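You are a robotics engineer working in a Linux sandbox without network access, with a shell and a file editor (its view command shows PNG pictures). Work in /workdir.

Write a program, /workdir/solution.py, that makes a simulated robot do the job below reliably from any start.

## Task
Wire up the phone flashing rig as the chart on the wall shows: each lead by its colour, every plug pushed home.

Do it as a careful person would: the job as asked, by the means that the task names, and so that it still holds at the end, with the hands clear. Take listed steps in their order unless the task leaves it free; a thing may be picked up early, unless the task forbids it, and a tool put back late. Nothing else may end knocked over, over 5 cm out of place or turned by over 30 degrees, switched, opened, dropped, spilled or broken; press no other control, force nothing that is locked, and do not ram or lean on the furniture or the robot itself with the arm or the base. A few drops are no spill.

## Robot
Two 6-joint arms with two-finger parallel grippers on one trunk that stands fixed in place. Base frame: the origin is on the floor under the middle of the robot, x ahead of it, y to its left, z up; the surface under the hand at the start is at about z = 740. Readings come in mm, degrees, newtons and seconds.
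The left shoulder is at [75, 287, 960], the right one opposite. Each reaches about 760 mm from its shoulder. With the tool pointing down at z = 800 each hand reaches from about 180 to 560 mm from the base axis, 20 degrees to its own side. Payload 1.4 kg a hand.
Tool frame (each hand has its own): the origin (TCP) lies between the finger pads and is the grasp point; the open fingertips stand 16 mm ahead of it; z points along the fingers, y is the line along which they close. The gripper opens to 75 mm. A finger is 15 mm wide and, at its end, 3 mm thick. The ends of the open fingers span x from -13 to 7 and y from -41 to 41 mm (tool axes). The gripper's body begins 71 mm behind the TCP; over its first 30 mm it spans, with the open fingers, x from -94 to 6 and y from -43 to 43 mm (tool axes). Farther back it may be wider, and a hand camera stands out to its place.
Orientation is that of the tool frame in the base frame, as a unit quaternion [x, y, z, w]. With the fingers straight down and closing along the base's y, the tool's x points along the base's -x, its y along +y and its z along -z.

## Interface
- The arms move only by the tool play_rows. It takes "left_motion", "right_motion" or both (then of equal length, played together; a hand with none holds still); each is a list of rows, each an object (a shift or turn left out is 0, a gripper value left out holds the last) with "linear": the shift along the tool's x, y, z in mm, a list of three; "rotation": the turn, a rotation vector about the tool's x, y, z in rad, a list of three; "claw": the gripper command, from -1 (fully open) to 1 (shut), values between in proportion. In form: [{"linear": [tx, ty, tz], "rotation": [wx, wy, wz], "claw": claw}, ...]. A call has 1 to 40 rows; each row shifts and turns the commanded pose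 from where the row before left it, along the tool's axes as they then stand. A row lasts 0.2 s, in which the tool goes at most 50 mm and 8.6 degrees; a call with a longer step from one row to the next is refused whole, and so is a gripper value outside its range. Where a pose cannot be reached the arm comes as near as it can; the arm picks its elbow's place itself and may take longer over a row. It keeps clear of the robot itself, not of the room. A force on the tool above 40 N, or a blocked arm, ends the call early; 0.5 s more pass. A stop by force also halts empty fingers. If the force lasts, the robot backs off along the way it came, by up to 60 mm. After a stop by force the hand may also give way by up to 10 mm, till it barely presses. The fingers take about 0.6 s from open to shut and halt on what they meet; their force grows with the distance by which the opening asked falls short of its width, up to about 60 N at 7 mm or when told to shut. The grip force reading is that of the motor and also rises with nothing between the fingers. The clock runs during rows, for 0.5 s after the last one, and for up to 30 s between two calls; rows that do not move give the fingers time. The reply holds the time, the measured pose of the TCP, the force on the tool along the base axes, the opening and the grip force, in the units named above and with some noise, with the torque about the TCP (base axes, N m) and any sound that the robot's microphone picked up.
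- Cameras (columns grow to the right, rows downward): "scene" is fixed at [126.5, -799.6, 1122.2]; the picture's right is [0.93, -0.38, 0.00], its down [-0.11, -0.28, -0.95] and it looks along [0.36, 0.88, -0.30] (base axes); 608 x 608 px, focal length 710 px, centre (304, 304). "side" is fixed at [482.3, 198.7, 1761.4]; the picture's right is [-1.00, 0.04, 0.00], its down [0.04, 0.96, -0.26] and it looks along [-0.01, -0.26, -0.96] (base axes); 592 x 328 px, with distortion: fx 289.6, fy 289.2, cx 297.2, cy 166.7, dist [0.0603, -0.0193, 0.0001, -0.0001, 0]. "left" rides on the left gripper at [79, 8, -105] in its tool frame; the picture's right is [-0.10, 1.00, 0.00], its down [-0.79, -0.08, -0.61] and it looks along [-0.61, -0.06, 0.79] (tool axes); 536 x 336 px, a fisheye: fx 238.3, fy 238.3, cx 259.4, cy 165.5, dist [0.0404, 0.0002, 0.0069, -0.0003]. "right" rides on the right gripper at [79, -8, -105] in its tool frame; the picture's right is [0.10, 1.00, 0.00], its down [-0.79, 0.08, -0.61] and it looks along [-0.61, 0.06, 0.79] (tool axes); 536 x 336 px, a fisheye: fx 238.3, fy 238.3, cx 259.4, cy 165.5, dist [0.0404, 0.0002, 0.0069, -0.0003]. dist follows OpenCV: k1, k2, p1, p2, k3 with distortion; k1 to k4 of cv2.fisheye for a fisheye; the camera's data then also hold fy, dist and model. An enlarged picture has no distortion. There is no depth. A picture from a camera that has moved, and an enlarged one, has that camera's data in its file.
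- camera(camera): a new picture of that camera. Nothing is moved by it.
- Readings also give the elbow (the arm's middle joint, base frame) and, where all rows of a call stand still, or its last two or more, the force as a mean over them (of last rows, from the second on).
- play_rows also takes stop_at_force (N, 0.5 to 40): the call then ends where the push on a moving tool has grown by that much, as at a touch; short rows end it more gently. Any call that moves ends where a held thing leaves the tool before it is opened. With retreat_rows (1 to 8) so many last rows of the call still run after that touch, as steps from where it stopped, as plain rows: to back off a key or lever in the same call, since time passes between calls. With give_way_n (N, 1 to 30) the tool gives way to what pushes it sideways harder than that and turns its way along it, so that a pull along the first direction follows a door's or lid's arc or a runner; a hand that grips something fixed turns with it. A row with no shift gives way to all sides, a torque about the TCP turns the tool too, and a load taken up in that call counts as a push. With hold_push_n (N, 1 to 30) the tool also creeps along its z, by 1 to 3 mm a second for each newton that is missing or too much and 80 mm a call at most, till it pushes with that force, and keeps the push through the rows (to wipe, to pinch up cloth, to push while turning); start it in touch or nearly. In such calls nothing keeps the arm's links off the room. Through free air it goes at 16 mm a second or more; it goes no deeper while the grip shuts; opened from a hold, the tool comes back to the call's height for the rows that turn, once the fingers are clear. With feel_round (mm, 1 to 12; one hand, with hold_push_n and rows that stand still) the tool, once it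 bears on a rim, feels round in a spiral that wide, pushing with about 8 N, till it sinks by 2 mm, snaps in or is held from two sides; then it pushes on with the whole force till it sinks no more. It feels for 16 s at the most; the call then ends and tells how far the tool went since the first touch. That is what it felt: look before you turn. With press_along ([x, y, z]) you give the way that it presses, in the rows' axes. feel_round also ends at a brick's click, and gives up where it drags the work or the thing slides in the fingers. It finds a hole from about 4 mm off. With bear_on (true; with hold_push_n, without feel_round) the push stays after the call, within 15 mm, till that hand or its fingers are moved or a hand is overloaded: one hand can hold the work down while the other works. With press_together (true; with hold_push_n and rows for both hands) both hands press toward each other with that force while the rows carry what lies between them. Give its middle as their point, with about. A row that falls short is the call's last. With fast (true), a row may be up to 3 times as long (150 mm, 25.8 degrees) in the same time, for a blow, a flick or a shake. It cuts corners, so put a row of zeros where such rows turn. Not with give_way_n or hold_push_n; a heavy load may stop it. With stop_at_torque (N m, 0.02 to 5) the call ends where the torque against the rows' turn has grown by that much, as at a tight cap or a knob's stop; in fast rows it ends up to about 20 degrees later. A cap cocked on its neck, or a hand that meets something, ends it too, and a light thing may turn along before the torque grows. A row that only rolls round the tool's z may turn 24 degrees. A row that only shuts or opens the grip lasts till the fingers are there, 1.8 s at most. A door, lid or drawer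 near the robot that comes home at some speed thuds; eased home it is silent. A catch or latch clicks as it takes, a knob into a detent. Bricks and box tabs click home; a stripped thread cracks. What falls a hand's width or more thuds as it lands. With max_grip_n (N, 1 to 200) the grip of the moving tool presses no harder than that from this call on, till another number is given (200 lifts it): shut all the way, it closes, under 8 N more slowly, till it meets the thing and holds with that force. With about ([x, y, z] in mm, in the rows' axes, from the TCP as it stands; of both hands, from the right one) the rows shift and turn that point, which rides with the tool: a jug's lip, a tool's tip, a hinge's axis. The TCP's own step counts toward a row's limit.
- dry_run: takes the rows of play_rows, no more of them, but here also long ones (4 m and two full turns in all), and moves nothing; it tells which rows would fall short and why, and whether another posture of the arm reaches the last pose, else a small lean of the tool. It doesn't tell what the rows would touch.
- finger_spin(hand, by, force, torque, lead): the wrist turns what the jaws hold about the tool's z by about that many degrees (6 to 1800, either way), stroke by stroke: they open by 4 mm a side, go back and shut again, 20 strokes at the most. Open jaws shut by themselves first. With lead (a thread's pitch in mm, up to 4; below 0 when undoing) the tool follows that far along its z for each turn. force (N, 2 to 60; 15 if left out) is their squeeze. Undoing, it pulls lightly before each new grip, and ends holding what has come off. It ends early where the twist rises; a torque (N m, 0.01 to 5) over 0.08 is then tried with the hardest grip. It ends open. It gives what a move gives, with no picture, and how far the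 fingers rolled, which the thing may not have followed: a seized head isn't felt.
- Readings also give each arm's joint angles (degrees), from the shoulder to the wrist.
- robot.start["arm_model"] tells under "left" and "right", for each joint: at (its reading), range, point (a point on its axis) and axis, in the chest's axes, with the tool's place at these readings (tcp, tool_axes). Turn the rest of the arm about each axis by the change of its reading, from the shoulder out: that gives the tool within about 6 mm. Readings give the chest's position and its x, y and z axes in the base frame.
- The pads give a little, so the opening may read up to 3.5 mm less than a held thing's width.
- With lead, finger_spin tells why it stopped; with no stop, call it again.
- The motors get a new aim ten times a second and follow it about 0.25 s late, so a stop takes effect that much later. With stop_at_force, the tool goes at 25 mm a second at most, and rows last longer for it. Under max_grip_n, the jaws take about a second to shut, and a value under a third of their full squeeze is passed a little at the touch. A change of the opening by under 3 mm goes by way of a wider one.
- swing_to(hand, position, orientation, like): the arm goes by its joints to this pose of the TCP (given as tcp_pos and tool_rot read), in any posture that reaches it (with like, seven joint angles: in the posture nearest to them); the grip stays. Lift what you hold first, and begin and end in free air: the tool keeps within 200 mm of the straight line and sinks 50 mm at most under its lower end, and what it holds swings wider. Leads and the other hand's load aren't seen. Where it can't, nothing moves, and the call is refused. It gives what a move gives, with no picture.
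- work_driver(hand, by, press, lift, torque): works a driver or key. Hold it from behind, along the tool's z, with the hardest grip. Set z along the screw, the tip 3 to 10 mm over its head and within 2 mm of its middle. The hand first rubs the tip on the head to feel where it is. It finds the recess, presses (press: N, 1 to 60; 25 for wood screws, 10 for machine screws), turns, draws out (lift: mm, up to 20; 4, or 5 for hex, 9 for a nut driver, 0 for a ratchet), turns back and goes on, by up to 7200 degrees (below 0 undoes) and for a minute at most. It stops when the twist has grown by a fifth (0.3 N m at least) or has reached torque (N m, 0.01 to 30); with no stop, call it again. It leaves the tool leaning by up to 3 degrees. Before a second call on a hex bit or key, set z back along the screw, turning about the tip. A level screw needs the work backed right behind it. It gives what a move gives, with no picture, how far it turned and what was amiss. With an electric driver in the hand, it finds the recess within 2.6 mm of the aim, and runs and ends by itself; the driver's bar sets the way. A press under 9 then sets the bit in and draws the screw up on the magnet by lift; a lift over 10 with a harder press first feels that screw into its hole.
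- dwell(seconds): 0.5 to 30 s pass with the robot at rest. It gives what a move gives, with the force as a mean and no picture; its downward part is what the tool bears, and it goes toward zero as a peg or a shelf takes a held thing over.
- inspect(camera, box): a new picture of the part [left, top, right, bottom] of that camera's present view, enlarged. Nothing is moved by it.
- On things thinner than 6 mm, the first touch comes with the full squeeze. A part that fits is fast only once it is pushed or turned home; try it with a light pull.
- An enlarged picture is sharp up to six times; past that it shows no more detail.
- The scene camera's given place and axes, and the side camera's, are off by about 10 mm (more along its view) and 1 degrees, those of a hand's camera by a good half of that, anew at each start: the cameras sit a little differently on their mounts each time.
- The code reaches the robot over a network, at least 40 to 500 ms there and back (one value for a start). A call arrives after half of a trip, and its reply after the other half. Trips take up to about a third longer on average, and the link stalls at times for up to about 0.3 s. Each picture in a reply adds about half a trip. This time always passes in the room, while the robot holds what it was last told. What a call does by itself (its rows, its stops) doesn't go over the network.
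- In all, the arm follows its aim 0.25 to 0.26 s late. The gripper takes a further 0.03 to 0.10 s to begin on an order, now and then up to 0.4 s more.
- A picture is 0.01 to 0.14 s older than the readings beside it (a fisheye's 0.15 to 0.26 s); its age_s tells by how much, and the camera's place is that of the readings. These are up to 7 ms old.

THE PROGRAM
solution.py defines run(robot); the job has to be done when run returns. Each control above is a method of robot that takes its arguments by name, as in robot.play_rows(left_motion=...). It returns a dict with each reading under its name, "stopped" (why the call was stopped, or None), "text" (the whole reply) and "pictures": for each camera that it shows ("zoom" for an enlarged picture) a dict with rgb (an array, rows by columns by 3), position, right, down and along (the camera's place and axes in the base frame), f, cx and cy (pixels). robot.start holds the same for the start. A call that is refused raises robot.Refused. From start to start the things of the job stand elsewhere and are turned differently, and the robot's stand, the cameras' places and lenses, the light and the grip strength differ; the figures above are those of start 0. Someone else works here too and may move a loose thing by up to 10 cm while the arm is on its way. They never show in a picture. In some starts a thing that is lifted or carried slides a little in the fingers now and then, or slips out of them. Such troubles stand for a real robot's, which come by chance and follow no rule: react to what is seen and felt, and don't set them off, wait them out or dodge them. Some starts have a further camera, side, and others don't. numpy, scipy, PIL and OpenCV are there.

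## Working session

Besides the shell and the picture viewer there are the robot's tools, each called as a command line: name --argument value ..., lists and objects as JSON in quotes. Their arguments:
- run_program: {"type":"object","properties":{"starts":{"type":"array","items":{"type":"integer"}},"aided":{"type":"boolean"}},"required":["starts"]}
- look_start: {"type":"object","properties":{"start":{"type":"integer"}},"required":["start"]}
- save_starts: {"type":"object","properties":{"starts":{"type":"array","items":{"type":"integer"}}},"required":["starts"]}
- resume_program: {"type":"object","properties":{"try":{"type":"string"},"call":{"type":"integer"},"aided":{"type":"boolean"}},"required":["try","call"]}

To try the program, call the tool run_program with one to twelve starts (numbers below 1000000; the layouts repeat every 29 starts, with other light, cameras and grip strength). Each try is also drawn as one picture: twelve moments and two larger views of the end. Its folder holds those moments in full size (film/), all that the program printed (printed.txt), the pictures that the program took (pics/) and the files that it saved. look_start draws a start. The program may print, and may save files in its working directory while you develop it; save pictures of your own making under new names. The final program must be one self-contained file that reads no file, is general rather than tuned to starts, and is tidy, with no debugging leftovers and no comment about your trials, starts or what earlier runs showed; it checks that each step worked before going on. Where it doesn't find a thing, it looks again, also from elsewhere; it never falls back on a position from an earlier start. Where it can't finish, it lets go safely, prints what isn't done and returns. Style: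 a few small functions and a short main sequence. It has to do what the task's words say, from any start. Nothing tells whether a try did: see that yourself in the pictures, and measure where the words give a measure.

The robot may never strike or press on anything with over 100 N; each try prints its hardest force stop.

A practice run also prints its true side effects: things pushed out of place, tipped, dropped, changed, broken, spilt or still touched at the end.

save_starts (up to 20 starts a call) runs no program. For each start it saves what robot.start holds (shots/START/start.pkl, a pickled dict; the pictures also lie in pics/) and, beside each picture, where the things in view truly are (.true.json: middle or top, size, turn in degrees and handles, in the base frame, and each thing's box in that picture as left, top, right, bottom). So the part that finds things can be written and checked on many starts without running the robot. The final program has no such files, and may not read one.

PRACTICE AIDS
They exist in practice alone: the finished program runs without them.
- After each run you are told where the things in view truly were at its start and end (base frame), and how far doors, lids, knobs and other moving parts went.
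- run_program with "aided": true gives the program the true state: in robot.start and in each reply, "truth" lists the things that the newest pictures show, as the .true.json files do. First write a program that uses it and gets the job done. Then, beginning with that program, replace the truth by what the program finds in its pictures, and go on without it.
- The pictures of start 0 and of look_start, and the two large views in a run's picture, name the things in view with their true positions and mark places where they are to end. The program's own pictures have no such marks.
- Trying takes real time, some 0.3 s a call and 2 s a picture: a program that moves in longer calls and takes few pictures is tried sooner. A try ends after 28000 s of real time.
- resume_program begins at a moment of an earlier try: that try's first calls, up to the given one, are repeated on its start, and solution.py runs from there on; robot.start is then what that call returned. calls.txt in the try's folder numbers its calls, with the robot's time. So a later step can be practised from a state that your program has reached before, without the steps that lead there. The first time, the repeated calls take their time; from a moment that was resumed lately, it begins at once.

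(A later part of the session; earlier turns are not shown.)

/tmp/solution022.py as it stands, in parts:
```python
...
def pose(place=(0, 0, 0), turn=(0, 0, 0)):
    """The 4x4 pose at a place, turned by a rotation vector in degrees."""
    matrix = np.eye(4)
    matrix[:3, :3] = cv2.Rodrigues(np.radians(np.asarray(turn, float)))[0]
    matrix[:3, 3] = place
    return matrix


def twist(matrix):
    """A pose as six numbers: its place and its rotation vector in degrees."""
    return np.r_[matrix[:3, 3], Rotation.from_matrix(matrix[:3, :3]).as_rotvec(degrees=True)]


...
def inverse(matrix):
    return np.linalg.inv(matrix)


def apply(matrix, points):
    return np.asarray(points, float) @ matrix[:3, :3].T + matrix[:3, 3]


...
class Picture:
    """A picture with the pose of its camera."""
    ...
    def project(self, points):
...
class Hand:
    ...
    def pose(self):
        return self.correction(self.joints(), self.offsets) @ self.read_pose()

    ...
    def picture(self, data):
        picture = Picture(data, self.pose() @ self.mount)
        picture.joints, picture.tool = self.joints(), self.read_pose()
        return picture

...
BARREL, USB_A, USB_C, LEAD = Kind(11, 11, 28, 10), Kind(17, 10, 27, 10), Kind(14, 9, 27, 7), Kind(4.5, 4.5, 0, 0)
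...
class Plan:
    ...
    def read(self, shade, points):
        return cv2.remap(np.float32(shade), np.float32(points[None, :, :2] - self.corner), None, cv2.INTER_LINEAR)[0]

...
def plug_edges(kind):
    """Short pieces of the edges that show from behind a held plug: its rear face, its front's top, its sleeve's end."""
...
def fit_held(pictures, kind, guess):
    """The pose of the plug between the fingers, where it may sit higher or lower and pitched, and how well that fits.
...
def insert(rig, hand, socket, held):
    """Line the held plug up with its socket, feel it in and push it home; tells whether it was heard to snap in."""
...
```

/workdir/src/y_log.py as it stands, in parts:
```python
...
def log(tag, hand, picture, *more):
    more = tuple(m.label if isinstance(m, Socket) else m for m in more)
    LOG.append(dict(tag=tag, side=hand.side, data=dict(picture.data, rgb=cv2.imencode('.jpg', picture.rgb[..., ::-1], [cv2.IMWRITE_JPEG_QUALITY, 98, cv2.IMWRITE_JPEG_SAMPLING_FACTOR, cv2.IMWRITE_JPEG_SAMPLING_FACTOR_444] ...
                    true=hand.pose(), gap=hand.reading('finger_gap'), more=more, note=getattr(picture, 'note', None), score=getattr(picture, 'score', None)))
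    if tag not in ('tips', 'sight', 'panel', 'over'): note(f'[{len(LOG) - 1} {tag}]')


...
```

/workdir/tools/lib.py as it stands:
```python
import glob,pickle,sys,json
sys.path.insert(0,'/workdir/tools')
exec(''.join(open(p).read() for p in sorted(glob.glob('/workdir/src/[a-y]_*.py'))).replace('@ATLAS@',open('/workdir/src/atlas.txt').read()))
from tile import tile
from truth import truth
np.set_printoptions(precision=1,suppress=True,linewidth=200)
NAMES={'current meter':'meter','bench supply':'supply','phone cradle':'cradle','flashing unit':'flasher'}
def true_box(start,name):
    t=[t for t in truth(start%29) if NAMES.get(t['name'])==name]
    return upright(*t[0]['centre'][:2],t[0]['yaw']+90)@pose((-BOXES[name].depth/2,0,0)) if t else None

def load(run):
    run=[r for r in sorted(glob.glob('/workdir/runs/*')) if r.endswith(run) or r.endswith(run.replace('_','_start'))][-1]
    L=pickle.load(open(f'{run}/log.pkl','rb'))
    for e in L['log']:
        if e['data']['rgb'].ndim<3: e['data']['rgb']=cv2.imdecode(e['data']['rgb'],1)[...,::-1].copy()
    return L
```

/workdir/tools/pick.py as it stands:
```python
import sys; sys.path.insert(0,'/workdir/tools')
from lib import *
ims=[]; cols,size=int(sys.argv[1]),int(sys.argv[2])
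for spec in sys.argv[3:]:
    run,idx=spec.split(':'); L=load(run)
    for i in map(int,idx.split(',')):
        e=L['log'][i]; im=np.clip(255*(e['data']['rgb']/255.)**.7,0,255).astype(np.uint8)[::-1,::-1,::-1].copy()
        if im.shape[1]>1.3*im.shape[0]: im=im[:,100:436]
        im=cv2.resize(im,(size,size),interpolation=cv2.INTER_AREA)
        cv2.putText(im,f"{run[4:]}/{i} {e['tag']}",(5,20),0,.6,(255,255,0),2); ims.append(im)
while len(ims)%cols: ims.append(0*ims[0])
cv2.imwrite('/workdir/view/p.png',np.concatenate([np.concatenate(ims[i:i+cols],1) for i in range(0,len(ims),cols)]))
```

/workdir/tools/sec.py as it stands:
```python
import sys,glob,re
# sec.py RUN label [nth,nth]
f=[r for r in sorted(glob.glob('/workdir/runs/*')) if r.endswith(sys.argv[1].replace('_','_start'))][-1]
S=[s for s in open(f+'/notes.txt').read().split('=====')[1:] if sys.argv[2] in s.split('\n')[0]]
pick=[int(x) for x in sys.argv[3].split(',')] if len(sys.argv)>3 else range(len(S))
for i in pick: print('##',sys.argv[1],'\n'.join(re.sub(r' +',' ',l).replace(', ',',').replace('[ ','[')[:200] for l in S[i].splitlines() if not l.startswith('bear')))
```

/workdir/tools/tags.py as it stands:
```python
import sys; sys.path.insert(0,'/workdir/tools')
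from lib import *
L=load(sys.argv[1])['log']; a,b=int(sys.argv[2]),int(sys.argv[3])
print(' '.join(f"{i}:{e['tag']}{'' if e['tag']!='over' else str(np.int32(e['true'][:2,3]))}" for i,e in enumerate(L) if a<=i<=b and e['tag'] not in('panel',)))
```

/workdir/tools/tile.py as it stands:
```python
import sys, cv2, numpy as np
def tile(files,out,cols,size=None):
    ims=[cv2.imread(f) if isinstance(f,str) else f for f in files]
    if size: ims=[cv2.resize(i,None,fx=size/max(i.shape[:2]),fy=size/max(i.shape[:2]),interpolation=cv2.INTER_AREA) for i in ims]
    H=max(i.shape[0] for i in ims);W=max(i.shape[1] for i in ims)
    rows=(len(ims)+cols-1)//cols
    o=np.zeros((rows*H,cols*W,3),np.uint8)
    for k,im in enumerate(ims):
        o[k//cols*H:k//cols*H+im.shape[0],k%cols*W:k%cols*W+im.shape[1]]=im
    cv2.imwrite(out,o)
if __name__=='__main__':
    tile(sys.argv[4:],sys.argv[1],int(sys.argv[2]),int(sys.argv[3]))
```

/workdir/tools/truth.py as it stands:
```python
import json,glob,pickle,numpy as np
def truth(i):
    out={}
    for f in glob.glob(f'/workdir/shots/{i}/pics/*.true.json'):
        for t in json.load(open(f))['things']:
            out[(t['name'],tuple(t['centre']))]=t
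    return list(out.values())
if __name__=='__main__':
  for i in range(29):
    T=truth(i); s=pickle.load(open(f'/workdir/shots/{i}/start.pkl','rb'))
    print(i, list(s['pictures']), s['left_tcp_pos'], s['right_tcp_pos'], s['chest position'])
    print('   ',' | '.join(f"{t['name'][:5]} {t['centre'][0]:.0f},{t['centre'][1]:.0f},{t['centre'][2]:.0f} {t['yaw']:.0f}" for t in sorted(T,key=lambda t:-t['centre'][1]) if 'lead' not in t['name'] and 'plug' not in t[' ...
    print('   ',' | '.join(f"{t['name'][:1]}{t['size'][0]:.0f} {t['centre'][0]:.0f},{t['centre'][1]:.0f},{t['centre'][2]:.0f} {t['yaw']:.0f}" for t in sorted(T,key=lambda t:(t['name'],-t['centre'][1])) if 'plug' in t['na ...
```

View /workdir/view/p.png

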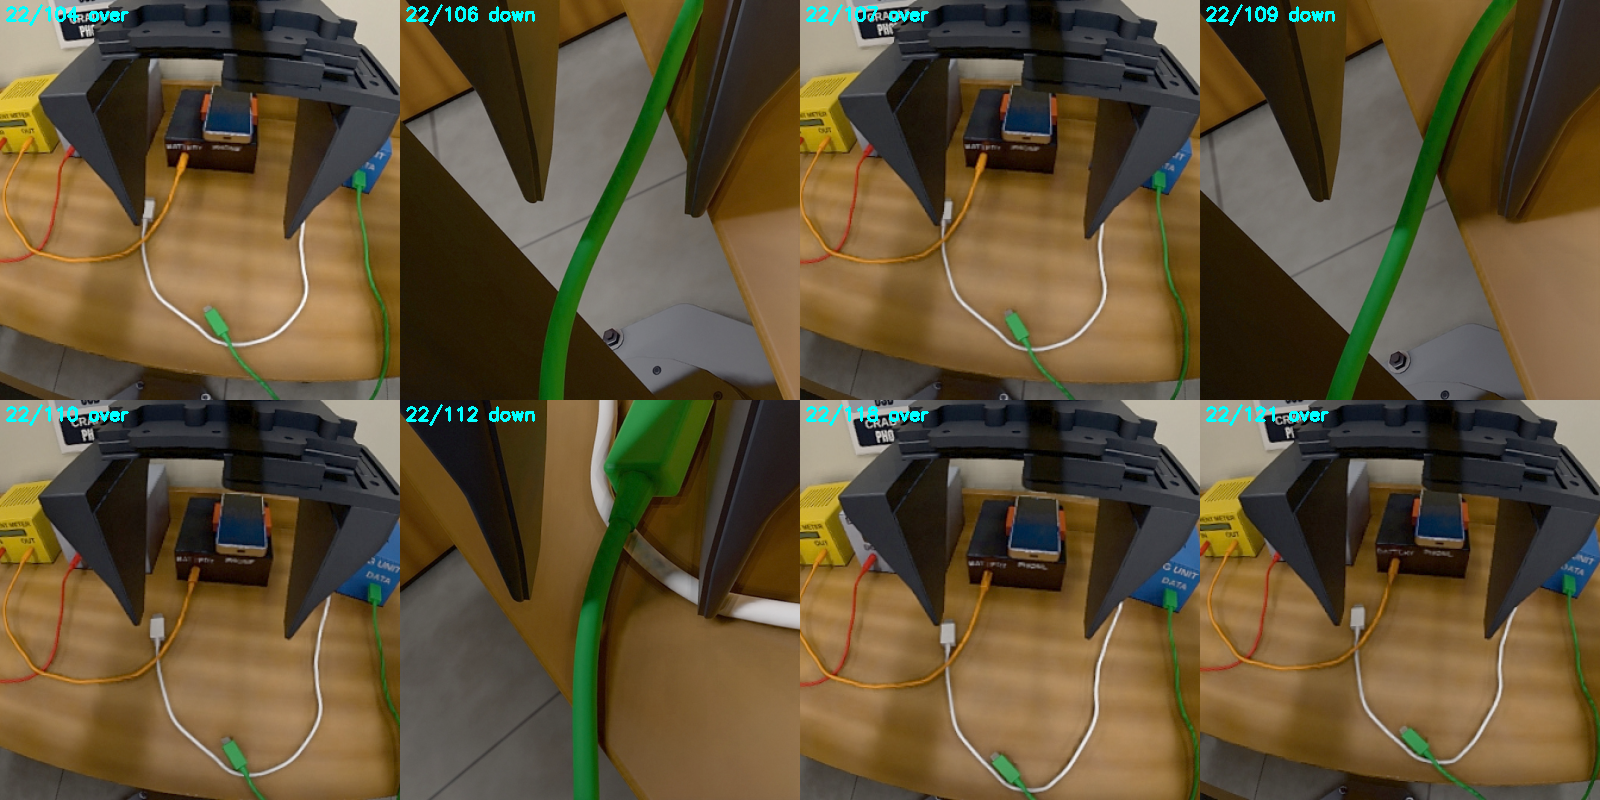

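```bash
cd /workdir && cat > tools/relays.py <<'E'
import sys,glob,re,numpy as np
from collections import defaultdict
R=defaultdict(list)
arr=lambda t:np.array(t.split(),float)
for b in sys.argv[1].split(','):
  for f in sorted(glob.glob(f'/workdir/runs/{b}_*')):
    for s in open(f+'/notes.txt').read().split('=====')[1:]:
        for m in re.finditer(r'examine \w+ \[.*?\] \[([^\]]*)\]\nway[^\n]*\nrelay (\w+) ([\d.]+) \[([^\]]*)\] Grasp\(tilt=(-?\d+), skew=(-?\d+), lean=(-?\d+), flipped=(\d)\) to \[([^\]]*)\]',s):
            nxt=re.search(r'examine \w+ \[[^\n]*?\] \[([^\]]*)\]\nway (\S)',s[m.end():])
            if not nxt: continue
            a,t,n=arr(m[1]),arr(m[9]),arr(nxt[1])
            R[('L' if m[3]=='4.5' else 'B',abs(int(m[7])))].append(f"{np.hypot(*(t-a)[:2]):.0f}>{np.hypot(*(t-n)[:2]):.0f}{'' if nxt[2]!='N' else 'N'}")
for k,v in sorted(R.items()): print(k,' '.join(v))
E
python3 tools/relays.py 021,022,024; sed -n 112,125p runs/024_start17/calls.txt | head -0; python3 - <<'E'
import re,glob
for f in sorted(glob.glob('/workdir/runs/02[24]_*/notes.txt')):
    t=open(f).read()
    for m in re.finditer(r'passed its limit',t):
        r=list(re.finditer(r'\n(relay|way \(|=====)[^\n]*',t[:m.start()]))[-1]
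        print(f.split('/')[3],re.sub(' +',' ',r[0].strip())[:150],'| lines between',t[r.end():m.start()].count('\n'))
E
```

```text
('B', 0) 28>3 28>31 28>9 28>32 28>10 45>6 28>7 28>7 28>25 40>25 28>10 28>1 28>1 28>3
('B', 12) 40>51
('L', 0) 28>26 28>7 28>14 28>10 45>2 28>6 45>12 45>10 28>2 40>5 40>19 28>30 45>13 28>22 40>27 45>7 28>2 28>22 28>32 28>15 40>6 28>23 82>216 45>14 40>12 45>44 28>2 28>4 28>16 28>16 40>16 28>20 45>1 28>12 28>24 60>6 28>6 57>3 28>8 60>19 28>27 40>24 28>29 28>4 28>16 40>22 28>42 28>488 40>8 45>35 40>36 28>2 40>6 40>5 72>67 28>23 40>0 45>1 57>12 57>6 40>8 40>13 60>62 28>19 28>3 60>38 28>29 28>33 82>10 89>10
('L', 12) 28>40 28>33 28>37 28>29 45>48N 45>29 40>41 28>29 45>22
('L', 24) 28>33 28>30 40>13 40>36 40>41 40>41N 40>11 40>39N 40>40N 40>41N 40>42N 40>40N 40>40N 40>40N 40>41N 80>84N 28>29N 28>33N 40>45N 40>47N 28>29
022_start11 way ('right', (45, 0, 0, 0)) clutter 0 over False | lines between 2
022_start13 relay left 4.5 [-67. -1.4 -1.9 0. 0. 4. ] Grasp(tilt=45, skew=0, lean=0, flipped=0) to [ 353. -215.5 744.2 0. 0. -71.4] | lines between 2
022_start14 relay left 4.5 [-37. -0.7 -2.1 0. 0. 4. ] Grasp(tilt=45, skew=0, lean=0, flipped=0) to [ 416.2 -228. 744.4 0. 0. -57.3] | lines between 3
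022_start14 relay left 4.5 [-76.9 -2.8 -1.8 0. 0. 4. ] Grasp(tilt=45, skew=0, lean=0, flipped=0) to [ 384.9 -227.3 744.1 0. 0. -57.2] | lines between 3
022_start14 relay left 4.5 [-77. 0. -2.3 0. 0. -0. ] Grasp(tilt=45, skew=-20, lean=0, flipped=0) to [ 348.1 -191.6 744.5 0. 0. -63.8] | lines between 3
022_start14 relay left 4.5 [-132.9 17.5 -2.3 0. 0. -28. ] Grasp(tilt=45, skew=0, lean=0, flipped=0) to [ 332.5 -236.9 744.6 0. 0. -47.9] | lines between 3
022_start14 relay left 4.5 [-86.7 3.5 -2. 0. 0. -12. ] Grasp(tilt=38, skew=-20, lean=-12, flipped=0) to [ 352.9 -204.3 744.2 0. 0. -35.1] | lines between 2
022_start14 relay left 4.5 [-112.2 19.4 -1.7 0. 0. -40. ] Grasp(tilt=45, skew=-10, lean=0, flipped=0) to [ 351.1 -203. 744. 0. 0. -32.1] | lines between 3
022_start14 relay left 4.5 [-115.3 9.6 -2.4 0. 0. -24. ] Grasp(tilt=45, skew=-20, lean=0, flipped=0) to [ 330. -253.9 744.6 0. 0. -72.2] | lines between 3
022_start2 relay right 4.5 [-96.8 2.1 -1.5 0. 0. -4. ] Grasp(tilt=45, skew=20, lean=12, flipped=0) to [284.1 -61.7 743.7 0. 0. 76.1] | lines between 2
022_start2 relay right 4.5 [-96.8 -0. -1.4 0. 0. -0. ] Grasp(tilt=45, skew=20, lean=12, flipped=0) to [297.2 -78.8 743.7 0. 0. 89.5] | lines between 2
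022_start20 relay left 4.5 [-115.8 -12.5 -2.2 0. 0. 8. ] Grasp(tilt=45, skew=0, lean=0, flipped=0) to [ 360.5 -385.4 744.5 0. 0. -78.3] | lines between 3
022_start20 relay right 4.5 [-36.9 1.4 0.3 0. 0. -8. ] Grasp(tilt=45, skew=0, lean=0, flipped=0) to [335.6 168.6 742. 0. 0. 71.5] | lines between 2
022_start20 relay right 4.5 [-47. 0.7 -3. 0. 0. -4. ] Grasp(tilt=45, skew=10, lean=0, flipped=0) to [390.5 -11.9 745.3 0. 0. 41.8] | lines between 2
022_start20 relay left 4.5 [-76.9 -2.8 -2.2 0. 0. 8. ] Grasp(tilt=45, skew=0, lean=0, flipped=0) to [ 394. -315.1 744.4 0. 0. -64.9] | lines between 4
022_start8 way ('right', (45, 0, 0, 0)) clutter 0 over False | lines between 2
022_start8 relay right 4.5 [-46.9 1.4 -2.8 0. 0. -8. ] Grasp(tilt=45, skew=0, lean=0, flipped=0) to [362.2 79.8 745. 0. 0. 59.4] | lines between 2
024_start17 relay right 4.5 [-67.9 0.7 -3.2 0. 0. 4. ] Grasp(tilt=38, skew=0, lean=-12, flipped=0) to [408. 297.6 745.5 0. 0. 65.2] 12 | lines between 3
```

```bash
cd /workdir && python3 tools/sec.py 024_22 PHONE 1 | tail -16 | cut -c1-190; grep -h "blocked" runs/024*/notes.txt | cut -c1-80; python3 - <<'E'
import sys; sys.path.insert(0,'/workdir/tools')
from lib import *
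L=load('024_22')['log']
for i in (131,132,133): print(L[i]['tag'],L[i]['joints'])
E
python3 tools/sec.py 024_18 "check meter IN" | cut -c1-170;  python3 tools/sec.py 024_21 "check cradle" | cut -c1-170
```

```text
lifted [-223.8 16.6 -2.8 13.9 4.7 66.9] [-0.3,0.0,-0.3] [0.0,-0.05,-0.04] 12.5
[127 lifted] way [-161.4 21.4 73.4 14.1 4.4 66.9] [-2.2,-0.1,-1.0] [-0.02,-0.03,-0.04] 12.4
way [-51.2 -1.4 69.6 0.3 -2.5 0.5] [-1.4,-1.0,-0.3] [0.0,0.03,0.01] 12.4
[128 above] panel [0.4 0.3 -5.4 0.6 1.7 -0.1] (55,61,74)
[130 held] [131 held] held [-0.1 -0.2 1.2 0. 4. 0. ] 0.72
panel [-1.6 -0.5 2.9 -0.2 -0.3 -0.4] (45,46,74)
panel [0.4 -1.4 -0.9 0. -0.3 0.2] (50,50,74)
[cp541] near [-10.3 0. 0.3 -0.3 -2. 0.2] [-3.6,-1.0,2.1] [0.01,-0.08,-0.03] 12.3
felt [0.8,-0.3,-2.4] None it sank and bears again,or is held fro ['ch: [5.4,-1.1,5.2]']
press 10 False [-2.9 -1.9 0.9 0.2 -0.8 -0. ] [-12.8,-1.2,1.8] [0.09,0.07,-0.02]
STOP 544 stopped in row 9 (right hand): the arm was blocked; the commanded pose is now the measured one
press 16 False [-0.4 -0.9 0.6 -0.3 -0.5 -0.2] [-1.0,0.8,-2.0] [0.0,0.07,0.05]
STOP 545 stopped in row 27 (right hand): the arm was blocked; the commanded pose is now the measured one
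HEARD 545 snap
press 20 True [-4.6 -8.2 4. 0.9 -1.8 0.2] [-0.2,0.2,-1.9] [0.0,0.0,0.04]
after [0. -8.8 1.2 -2.4 7.9 2.3] [-0.2,0.2,-1.9] [0.0,0.0,0.04] 12.3
STOP 555 stopped in row 10 (left hand): the arm was blocked; the commanded pose 
STOP 797 stopped in row 12 (left hand): the arm was blocked; the commanded pose 
STOP 821 stopped in row 13 (left hand): the arm was blocked; the commanded pose 
STOP 526 stopped in row 10 (right hand): the arm was blocked; the commanded pose
STOP 539 stopped in row 11 (right hand): the arm was blocked; the commanded pose
STOP 544 stopped in row 9 (right hand): the arm was blocked; the commanded pose 
STOP 545 stopped in row 27 (right hand): the arm was blocked; the commanded pose
STOP 296 stopped in row 10 (right hand): the arm was blocked; the commanded pose
STOP 492 stopped in row 10 (right hand): the arm was blocked (hand on something 
STOP 565 stopped in row 12 (left hand): the arm was blocked; the commanded pose 
STOP 566 stopped in row 28 (left hand): the arm was blocked; the commanded pose 
STOP 444 stopped in row 12 (right hand): the arm was blocked; the commanded pose
STOP 445 stopped in row 29 (right hand): the arm was blocked; the commanded pose
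STOP 446 stopped in row 32 (right hand): the arm was blocked; the commanded pose
STOP 710 stopped in row 8 (left hand): the arm was blocked; the commanded pose i
STOP 746 stopped in row 12 (left hand): the arm was blocked; the commanded pose 
held [ 32.3  23.6 121.1   2.5 106.9  26.6]
panel [ 32.3  23.6 121.1   2.5 106.9  26.6]
panel [ 30.9  25.2 115.9   6.  106.8  25.7]
## 024_18  check meter IN t=1130.1 real=3001 cpu=112
panel [-2.7 -1.3 -1.3 0.5 0.3 -0. ] (83,84,92)
panel [0. -0. 0. -0. -0. 0.] (84,84,92)
[225 seat] panel [0.5 -0.1 0.6 -0.4 -0.1 -0. ] (77,78,92)
panel [0.1 -0.1 -0. 0. 0. -0. ] (77,78,92)
[228 seat] seat meter IN [-1.3 -0. 1.1 -9.9 -1.1 -0.1] 0.78 proud 0.9
reseat 0.9 9.1
press 10 False [-5.5 5.8 3.3 -1.1 -1.6 -0.3] [-4.1,-0.3,-4.4] [-0.06,0.27,-0.03]
STOP 797 stopped in row 12 (left hand): the arm was blocked; the commanded pose is now the measured one
press 16 False [-10.9 14.4 9.4 -2.3 -2.1 -0.2] [1.9,0.1,-3.4] [0.04,0.22,-0.05]
let up [-10. 14.5 9.8 -2.3 -2.4 -0.2] [-1.6,-0.6,2.0] [-0.06,0.01,-0.03]
panel [11.4 14.8 -0.3 0.4 -0. -7.4] (82,82,92)
panel [0. 0. 0. -0. -0. -0.] (82,82,92)
[231 seat] panel [-0. 1.5 0.2 -0.4 -0. 0. ] (77,78,92)
panel [0.1 -0.2 -0.1 0. 0. -0. ] (77,78,92)
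[234 seat] seat meter IN [-2.2 -0.6 0.1 1.2 0.1 5. ] 0.83 proud 1.79
reseat 1.79 9.3
press 10 False [-6.8 3. 2.8 -1.3 -1.8 -0.5] [-4.4,0.6,-4.1] [-0.05,0.28,-0.01]
STOP 821 stopped in row 13 (left hand): the arm was blocked; the commanded pose is now the measured one
press 16 False [-5.7 9.5 5.9 -2.4 -1.4 -0.6] [1.4,-0.2,-3.5] [0.01,0.29,-0.05]
let up [-4.6 8.2 5.9 -2. -1.4 -0.3] [-0.9,0.6,1.9] [-0.03,0.01,-0.02]
panel [4.9 11.2 -0.1 0.4 0.1 -5. ] (84,84,92)
panel [0. 0. 0. 0. -0. -0.] (84,84,92)
[237 seat] panel [0.3 -0.1 0.2 -0.4 -0.2 -0.1] (76,77,92)
panel [-0. 0. 0.1 -0. -0. 0. ] (76,77,92)
[240 seat] seat meter IN [-2.4 -0.1 0.1 4.8 -1.9 6.2] 0.8 proud 2.03
## 024_21  check cradle PHONE t=763.8 real=2169 cpu=91
panel None 0
refound None
TROUBLE the cradle cannot be seen
## 024_21  check cradle BATTERY t=776.4 real=2188 cpu=93
panel None 0
refound None
TROUBLE the cradle cannot be seen
```

```bash
cd /workdir && cat tools/where.py | head -20; python3 tools/tags.py 024_21 125 160; ls runs/024_start21/pics | tail -3; python3 - <<'E'
import sys; sys.path.insert(0,'/workdir/tools')
from lib import *
L=load('024_21')['log']
for i,e in enumerate(L):
    if e['tag']=='panel' and e['more'][0]=='cradle': print(i,e['call'],None if e['more'][1] is None else twist(e['more'][1])[[0,1,5]],end='; ')
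E
```

```text
import sys,glob,re; sys.path.insert(0,'/workdir/tools')
from lib import *
for f in sorted(glob.glob(f'/workdir/runs/{sys.argv[1]}_*'),key=lambda f:int(f.split('start')[1])):
    n=int(f.split('start')[1]); m=true_box(n,'meter')
    if m is None: continue
    out=[];done=set()
    for s in open(f+'/notes.txt').read().split('=====')[1:]:
        lab=s.split()[1]
        if lab in done or s.split()[0]=='check': continue
        done.add(lab)
        k=re.search(r'\[\s*([-\d.]+)\s+([-\d.]+)\s+[-\d.]+\s+[-\d.]+\s+[-\d.]+\s+([-\d.]+)\s*\]\nway (.*) clutter (\d+)',s)
        if not k: out.append(f'{lab[:3]} ?'.ljust(25)); continue
        x,y,h=map(float,k.groups()[:3])
        out.append(f"{lab[:3]} {m[0,3]-x:3.0f},{y-m[1,3]:4.0f},{h:4.0f} {k[4][2] if k[4][0]=='(' else '-'} c{k[5]}".ljust(25))
    print(f'{n:6d} m{m[0,3]:.0f},{m[1,3]:.0f}',''.join(out))
127:failed 128:held 129:held 135:seat 138:seat 141:seat 144:seat 147:seat 150:seat 153:seat 156:seat 159:seat
705_zoom.png
706_zoom.json
706_zoom.png
67 224 [ 550.8 -178.1   -2.4]; 70 231 [ 550.5 -177.5   -2.2]; 71 235 [ 550.  -177.3   -2.1]; 108 381 [ 549.1 -174.    -2.7]; 111 390 [ 549.3 -175.9   -2.3]; 112 393 [ 549.  -175.9   -2.3]; 163 581 None; 164 589 None; 
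```

View /workdir/runs/024_start21/film.png

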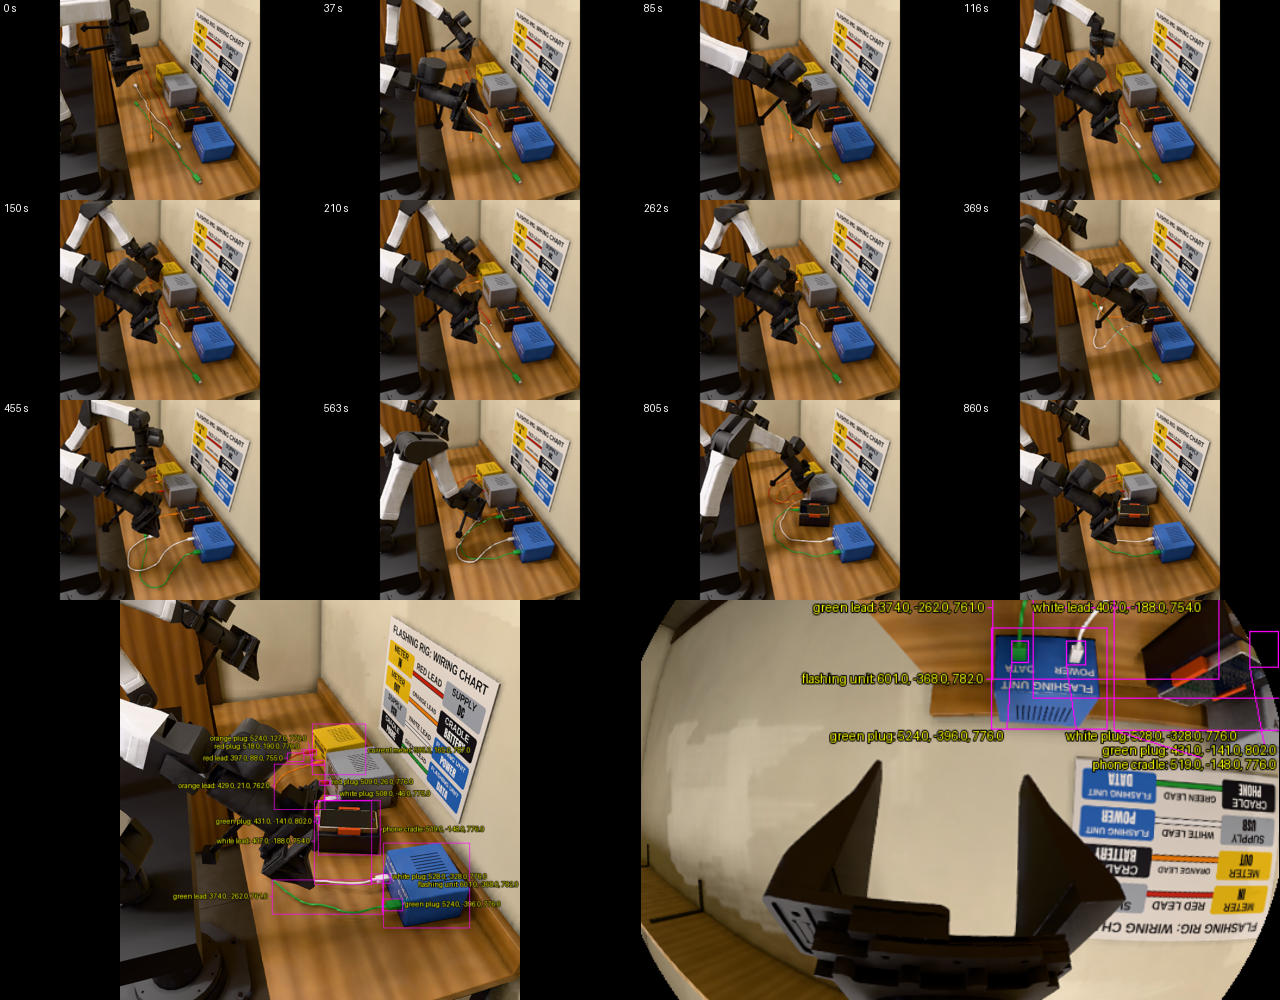

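```bash
cd /workdir && cat tools/held.py | head -20; for n in 1 20; do python3 tools/tags.py 025_$n 22 34; done; python3 tools/pick.py 4 400 025_20:27,31,32 025_1:26,30,31 025_0:31,36
```

```text
import sys; sys.path.insert(0,'/workdir/tools')
from lib import *
# held.py cols size RUN:i,j  (i = first of a pair of held pictures)
ims=[]
for spec in sys.argv[3:]:
    run,idx=spec.split(':'); L=load(run)['log']
    for i in map(int,idx.split(',')):
        e,f=L[i],L[i+1]; kind=Kind(*e['more'][0][:4]); kind={11:BARREL,17:USB_A,14:USB_C}[kind.width]
        P=[Picture(g['data'],inverse(g['true'])@g['pose']) for g in (e,f)]
        seen,score=fit_held(P,kind,e['more'][1]); print(run,i,twist(inverse(e['more'][1])@seen),round(score,2))
        for p in P:
            im=np.clip(255*(p.rgb/255.)**.7,0,255).astype(np.uint8)[...,::-1].copy()
            for q in p.project(apply(seen,plug_edges(kind))).reshape(-1,2)[::2]: cv2.circle(im,tuple(np.int32(q)),1,(255,0,255),-1)
            ims.append(im[::-1,::-1][60:460,60:460].copy())
tile(ims,'/workdir/view/h.png',int(sys.argv[1]),int(sys.argv[2]))
22:over[429 192] 23:examine 24:high 25:low 26:down 27:lifted 28:above 30:held 31:held
22:over[ 428 -383] 23:over[ 302 -378] 24:examine 25:high 26:low 27:down 28:lifted 29:above 31:held 32:held
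```

View /workdir/view/p.png

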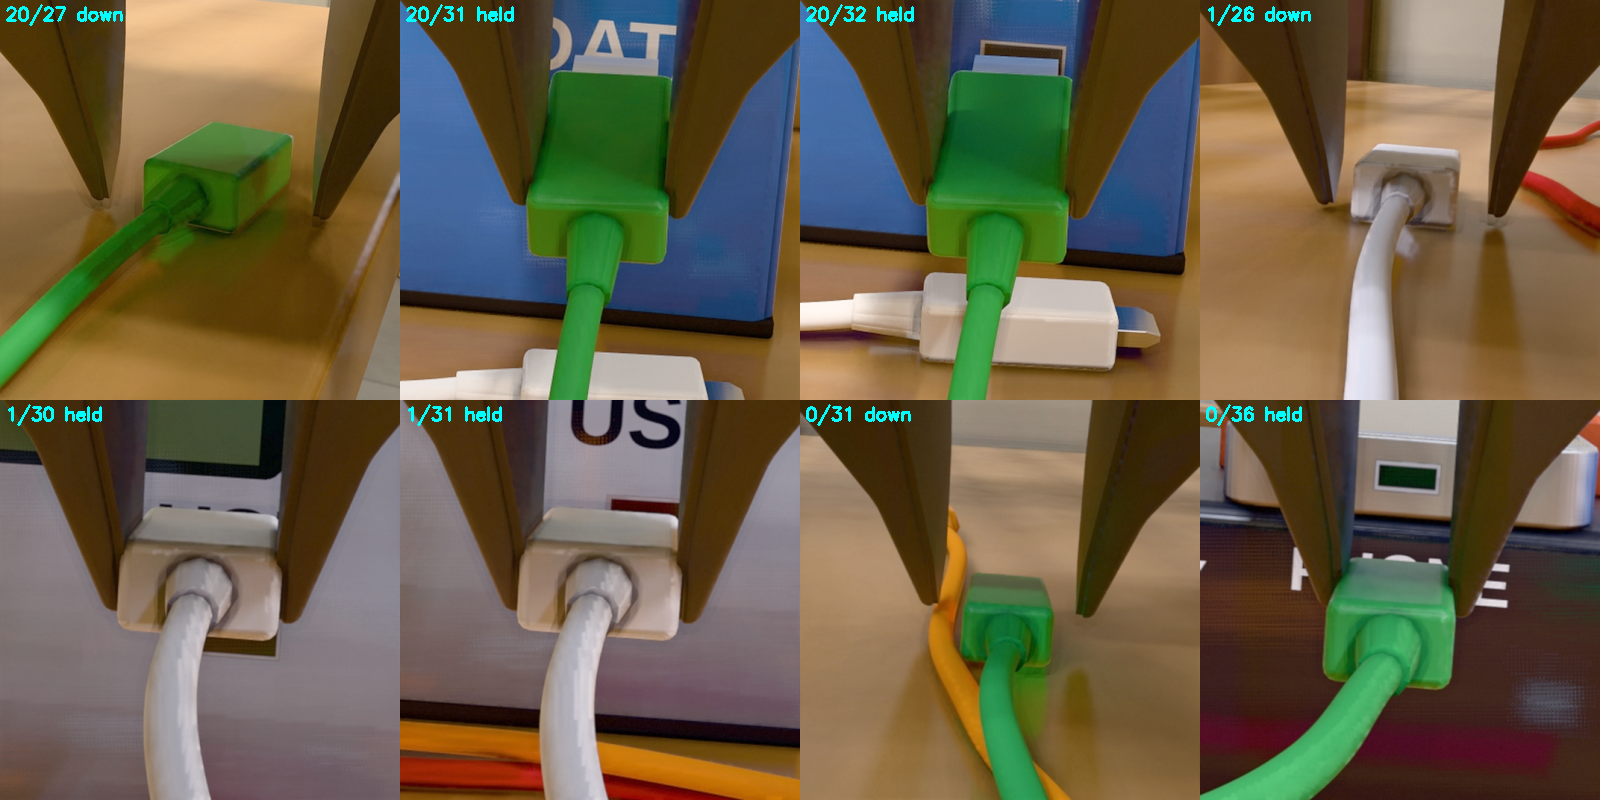

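```bash
cd /workdir && cp -r src /tmp/src024 && cat > /tmp/fh.py <<'E'
import sys,re; sys.path.insert(0,'/workdir/tools')
from lib import *
import time
def fit_held2(pictures, kind, guess):
    images = [cv2.GaussianBlur(np.log(np.float32(picture.rgb) + 20), (0, 0), 1) for picture in pictures]
    pieces, rear = plug_edges(kind), pose((-kind.length, 0, 0))
    ray = -apply(inverse(guess @ rear), pictures[0].pose[:3, 3]); ray/=ray[0]
    def fitness(place,w):
        pixels = pictures[0].project(apply(place, pieces))
        along = pixels[:, -1:] - pixels[:, :1]
        across = w * along[..., ::-1] * (1, -1) / np.linalg.norm(along, axis=2, keepdims=True)
        sides = np.array([[cv2.remap(image, np.float32(pixels + side * across), None, cv2.INTER_LINEAR) for image in images]
                          for side in (-1, 1)])
        return np.tanh(np.linalg.norm(np.mean(sides[0] - sides[1], axis=2), axis=2).min(0) / 0.25).mean()
    best = np.zeros(4)
    for w,steps in ((3,((0,),(-0.5, 0.5), np.arange(-7, 7.1, 0.4), np.arange(-33, 33.1, 1.5))), (3,np.outer((0,0.3, 0.15, 0.5), np.arange(-2, 3))),(2,(np.arange(-12,9.),(-.15,0,.15),(-.15,0,.15),(-.5,0,.5)))):
        tries = np.unique(best + list(product(*steps)),axis=0)
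        places = [guess @ rear @ pose(x*ray+(0, y, z), (0, pitch, 0)) @ inverse(rear) for x,y, z, pitch in tries]
        scores = np.array([fitness(place,w) for place in places]) - 0.006 * np.minimum(np.abs(tries[:, 3]),10)
        best = tries[scores.argmax()]
        if w==3: sc=scores.max()
    return best, sc
def pairs(run):
    L=load(run)['log']
    for i in range(len(L)-1):
        if L[i]['tag']==L[i+1]['tag']=='held' and L[i-1]['tag']!='held':
            e,f=L[i],L[i+1]; kind={11:BARREL,17:USB_A,14:USB_C}[e['more'][0][0]]
            yield i,[Picture(g['data'],inverse(g['true'])@g['pose']) for g in (e,f)],kind,e['more'][1]
if __name__=='__main__':
  for n,c in {0:'>8',1:3,4:-2,11:3,12:2,15:7,18:-3,20:1,26:1}.items():
    print(n,'contact',c,[(kind.width,*fit_held2(P,kind,g)) for i,P,kind,g in islice(pairs(f'025_{n}'),1)])
E
time python3 /tmp/fh.py
```

```text
0 contact >8 [(14, array([-10. ,   0.2,  -4.7,   0. ]), np.float64(0.7727443785667419))]
1 contact 3 [(17, array([-4. ,  0.2,  1.3,  7. ]), np.float64(0.7200696215629577))]
4 contact -2 [(11, array([ 5. ,  0.3,  2.5, -2.5]), np.float64(0.7203081107139587))]
11 contact 3 [(17, array([-4. ,  0.1,  1. , -1.5]), np.float64(0.7699037823677063))]
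12 contact 2 [(17, array([-3. , -0.1,  2.2,  0. ]), np.float64(0.8117711544036865))]
15 contact 7 [(17, array([ 2. ,  0.2, -0. , 13.5]), np.float64(0.6429893398284912))]
18 contact -3 [(11, array([ 6. ,  0.2,  3.2, -2. ]), np.float64(0.6998541808128357))]
20 contact 1 [(17, array([  0. ,  -0.2,  -2.2, -20.5]), np.float64(0.7959105992317199))]
26 contact 1 [(17, array([-2. , -0.3,  1.3, -1.5]), np.float64(0.8146841769218445))]
real	0m13.038s
user	0m12.677s
sys	0m0.551s
```

```bash
cd /workdir && cat > /tmp/fh.py <<'E'
import sys,re; sys.path.insert(0,'/workdir/tools')
from lib import *
import time
def fit_held2(pictures, kind, guess):
    images = [cv2.GaussianBlur(np.log(np.float32(picture.rgb) + 20), (0, 0), 1) for picture in pictures]
    rear = guess @ pose((-kind.length, 0, 0))
    pieces, sight = plug_edges(kind) + (kind.length, 0, 0), apply(inverse(rear), pictures[0].pose[:3, 3])

    def fit(shifts, pitch, width):
        pixels = pictures[0].project(apply(rear, apply(pose(turn=(0, pitch, 0)), pieces) + shifts[:, None, None]))
        along = pixels[..., -1:, :] - pixels[..., :1, :]
        across = width * along[..., ::-1] * (1, -1) / np.linalg.norm(along, axis=-1, keepdims=True)
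        steps = [np.subtract(*(cv2.remap(image, np.float32(pixels + side * across).reshape(len(shifts), -1, 2), None, cv2.INTER_LINEAR) for side in (-1, 1))) for image in images]
        scores = np.tanh(np.linalg.norm(np.reshape(steps, (2, *pixels.shape[:3], 3)).mean(3), axis=3).min(0) / 0.25).mean(1)
        scores -= 0.004 * np.abs(shifts[:, 0]) + 0.006 * min(abs(pitch), 15)
        return scores.max(), pitch, shifts[scores.argmax()]
    score, pitch, shift = 0, 0, np.zeros(3)
    for width, *steps, turns in ((3, (-8, -4, 0, 4), (-0.5, 0.5), np.arange(-7, 7.1, 0.4), np.arange(-33, 33.1, 1.5)), (3, *np.outer((1, 0.3, 0.15, 0.5), np.arange(-2, 3))), (2, np.arange(-3,4), *np.outer((0.15, 0.15, 0.5), np.arange(-1, 2)))):
        shifts = shift + np.array(list(product(*steps))) @ [sight / sight[0], (0, 1, 0), (0, 0, 1)]
        score, pitch, shift = max((fit(shifts, pitch + turn, width) for turn in turns), key=lambda fit: fit[0])
    return np.r_[shift,pitch], round(float(score),2)
def pairs(run):
    L=load(run)['log']
    for i in range(len(L)-1):
        if L[i]['tag']==L[i+1]['tag']=='held' and L[i-1]['tag']!='held':
            e,f=L[i],L[i+1]; kind={11:BARREL,17:USB_A,14:USB_C}[e['more'][0][0]]
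            yield i,[Picture(g['data'],inverse(g['true'])@g['pose']) for g in (e,f)],kind,e['more'][1]
if __name__=='__main__':
  for n,c in {0:'>8',1:3,4:-2,11:3,12:2,15:7,18:-3,20:1,26:1}.items():
    print(n,'contact',c,*[(kind.width,*fit_held2(P,kind,g)) for i,P,kind,g in islice(pairs(f'025_{n}'),1)])
  from multiprocessing import Pool
  def job(n):
    out=[]
    for i,P,kind,g in pairs(f'024_{n}'):
        v,s=fit_held2(P,kind,g); o,so=fit_held(P,kind,g); o=twist(inverse(g)@o)
        out.append(f"{i}/{kind.width}:x{v[0]:.0f},p{v[3]:.0f}({o[4]:.0f}),{s:.2f}".replace('0.','.'))
    return f'{n} '+' '.join(out)
  for n in (5,7,14,17,18,20,21,22,23,24,27,28): print(job(n))
E
time python3 /tmp/fh.py
```

```text
0 contact >8 (14, array([-8. ,  0.1, -2.9,  0. ]), 0.71)
1 contact 3 (17, array([-4. , -0.1,  1.9, -2.5]), 0.78)
4 contact -2 (11, array([ 1. ,  0.1,  2.3, -2.5]), 0.66)
11 contact 3 (17, array([ 3. ,  1. ,  0.7, -1.5]), 0.68)
12 contact 2 (17, array([-3. , -0.3,  2.8,  0. ]), 0.76)
15 contact 7 (17, array([-4. ,  0.3,  0.9, -2.5]), 0.65)
18 contact -3 (11, array([ 5. , -0. ,  1.7,  0.5]), 0.74)
20 contact 1 (17, array([  0. ,  -0.2,  -2.2, -20.5]), 0.71)
26 contact 1 (17, array([-2. , -0.3,  1.7, -1.5]), 0.76)
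5 31/11:x-3,p-2(-4),.54 43/11:x6,p-2(-0),.68 56/11:x-5,p-2(-2),.67 68/11:x-6,p-2(-4),.67 80/14:x-2,p0(-1),.80 96/17:x-1,p-0(-0),.84 110/14:x1,p3(3),.58 123/17:x-4,p-0(-1),.80
7 30/11:x3,p-0(0),.58 42/11:x7,p-2(-3),.65 56/11:x-1,p0(0),.64 68/11:x2,p-1(-1),.61 80/14:x-1,p-2(-3),.81 96/17:x-1,p-0(-1),.78 102/17:x0,p-0(0),.78 115/14:x-2,p8(8),.57 121/14:x-2,p-0(-1),.58 139/14:x0,p0(0),.73 152/17:x-9,p-1(-1),.65
14 30/11:x0,p-2(0),.60 43/11:x1,p0(0),.72 56/11:x0,p1(-4),.61 69/11:x1,p-2(-0),.77 81/14:x0,p-1(-1),.77 94/17:x0,p-1(-1),.83 109/14:x-3,p2(1),.77 115/14:x-3,p2(1),.77 127/17:x-1,p-2(-1),.74
17 30/11:x3,p-0(-0),.64 45/11:x0,p-2(-2),.64 60/11:x0,p-0(-1),.63 74/11:x-1,p-1(-1),.76 122/17:x-1,p-2(-3),.80 136/14:x-2,p0(0),.71 149/17:x1,p-0(-0),.76
18 31/11:x6,p-3(-0),.54 44/11:x1,p1(1),.73 58/11:x1,p0(0),.74 70/11:x4,p0(-2),.65 82/14:x-1,p0(0),.72 95/17:x2,p-0(-0),.82 109/14:x0,p0(0),.82 122/17:x-3,p-2(-1),.68 128/17:x-8,p0(-1),.70 168/17:x4,p20(0),.51 174/17:x5,p34(0),.50
20 30/11:x-2,p3(3),.54 43/11:x0,p-1(-0),.74 57/11:x-1,p-0(-0),.74 70/11:x0,p-2(-3),.72 82/14:x1,p-0(-0),.76 95/17:x-4,p1(0),.76 108/14:x-3,p1(0),.79 125/17:x-2,p-2(-1),.70
21 30/11:x4,p-1(-1),.65 43/11:x1,p-2(-1),.75 56/11:x-2,p-1(-0),.75 68/11:x0,p0(1),.75 80/14:x0,p-0(-1),.75 92/17:x0,p-0(-0),.82 109/14:x-1,p-0(-0),.85 122/17:x-1,p0(-0),.71 128/17:x-6,p11(1),.49
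22 31/11:x1,p3(3),.51 43/11:x2,p-1(-0),.71 57/11:x-1,p-2(-1),.70 74/11:x-1,p-2(-1),.68 86/14:x-1,p-2(-1),.77 98/17:x-3,p-5(-6),.83 130/14:x2,p2(-3),.72 143/17:x-4,p0(-0),.79
23 31/11:x2,p-4(-4),.51 44/11:x4,p-1(-1),.66 57/11:x-2,p-2(-1),.72 71/11:x3,p0(0),.62 97/14:x-5,p-1(-1),.76 109/17:x0,p-1(-1),.81 123/14:x0,p-2(-2),.68 136/17:x-4,p-0(-1),.72
24 31/11:x1,p-1(5),.54 43/11:x1,p-1(-0),.73 57/11:x0,p2(1),.70 69/11:x1,p-2(-2),.72 87/14:x0,p-2(-3),.76 100/17:x0,p-1(-1),.81 115/14:x-1,p-3(-3),.80 127/17:x5,p2(3),.59
27 30/11:x0,p-1(-1),.54 42/11:x-1,p-8(-7),.50 48/11:x-2,p7(6),.66 61/11:x-2,p-2(-3),.63 74/11:x-5,p-2(-2),.65 86/14:x-1,p-2(-1),.78 98/17:x1,p-2(-3),.80 113/14:x1,p-2(-1),.77 126/17:x1,p-2(-2),.73
28 31/11:x2,p-2(-3),.57 44/11:x2,p-1(-0),.70 59/11:x-2,p5(5),.60 71/11:x0,p-0(-0),.79 83/14:x0,p-1(-1),.76 103/17:x0,p-0(-0),.79 117/14:x1,p2(3),.66 132/17:x3,p-5(-4),.53
real	2m9.689s
user	2m6.309s
sys	0m2.795s
```

```bash
cd /workdir && python3 - <<'E'
import re,glob,collections
R=collections.defaultdict(collections.Counter)
for f in glob.glob('/workdir/runs/02[1245]_*/notes.txt'):
    for s in open(f).read().split('=====')[1:]:
        lab=s.split()[1]; w={'USB':17,'DATA':17,'POWER':14,'PHONE':14}.get(lab,11)
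        m=re.search(r'gap ([\d.]+) [^\n]*\nlifted',s); k=re.search(r'felt \[[^\]]*\] (\S+) (.*)',s)
        if m and k: R[w][(round(float(m[1])*2.5)/2.5,'ok' if k[1]=='snap' or 'sank' in k[2] else 'F')]+=1
for w,c in R.items(): print(w,' '.join(f'{g}:{c[g,"ok"]}+{c[g,"F"]}F' for g in sorted({g for g,_ in c})))
E
```

```text
11 8.8:3+0F 9.2:26+2F 9.6:62+2F 10.0:3+0F
14 12.0:17+2F 12.4:16+0F 12.8:7+1F 13.6:0+1F 14.0:1+0F 14.4:1+0F
17 15.2:1+0F 15.6:17+2F 16.0:24+2F 16.4:1+0F
```

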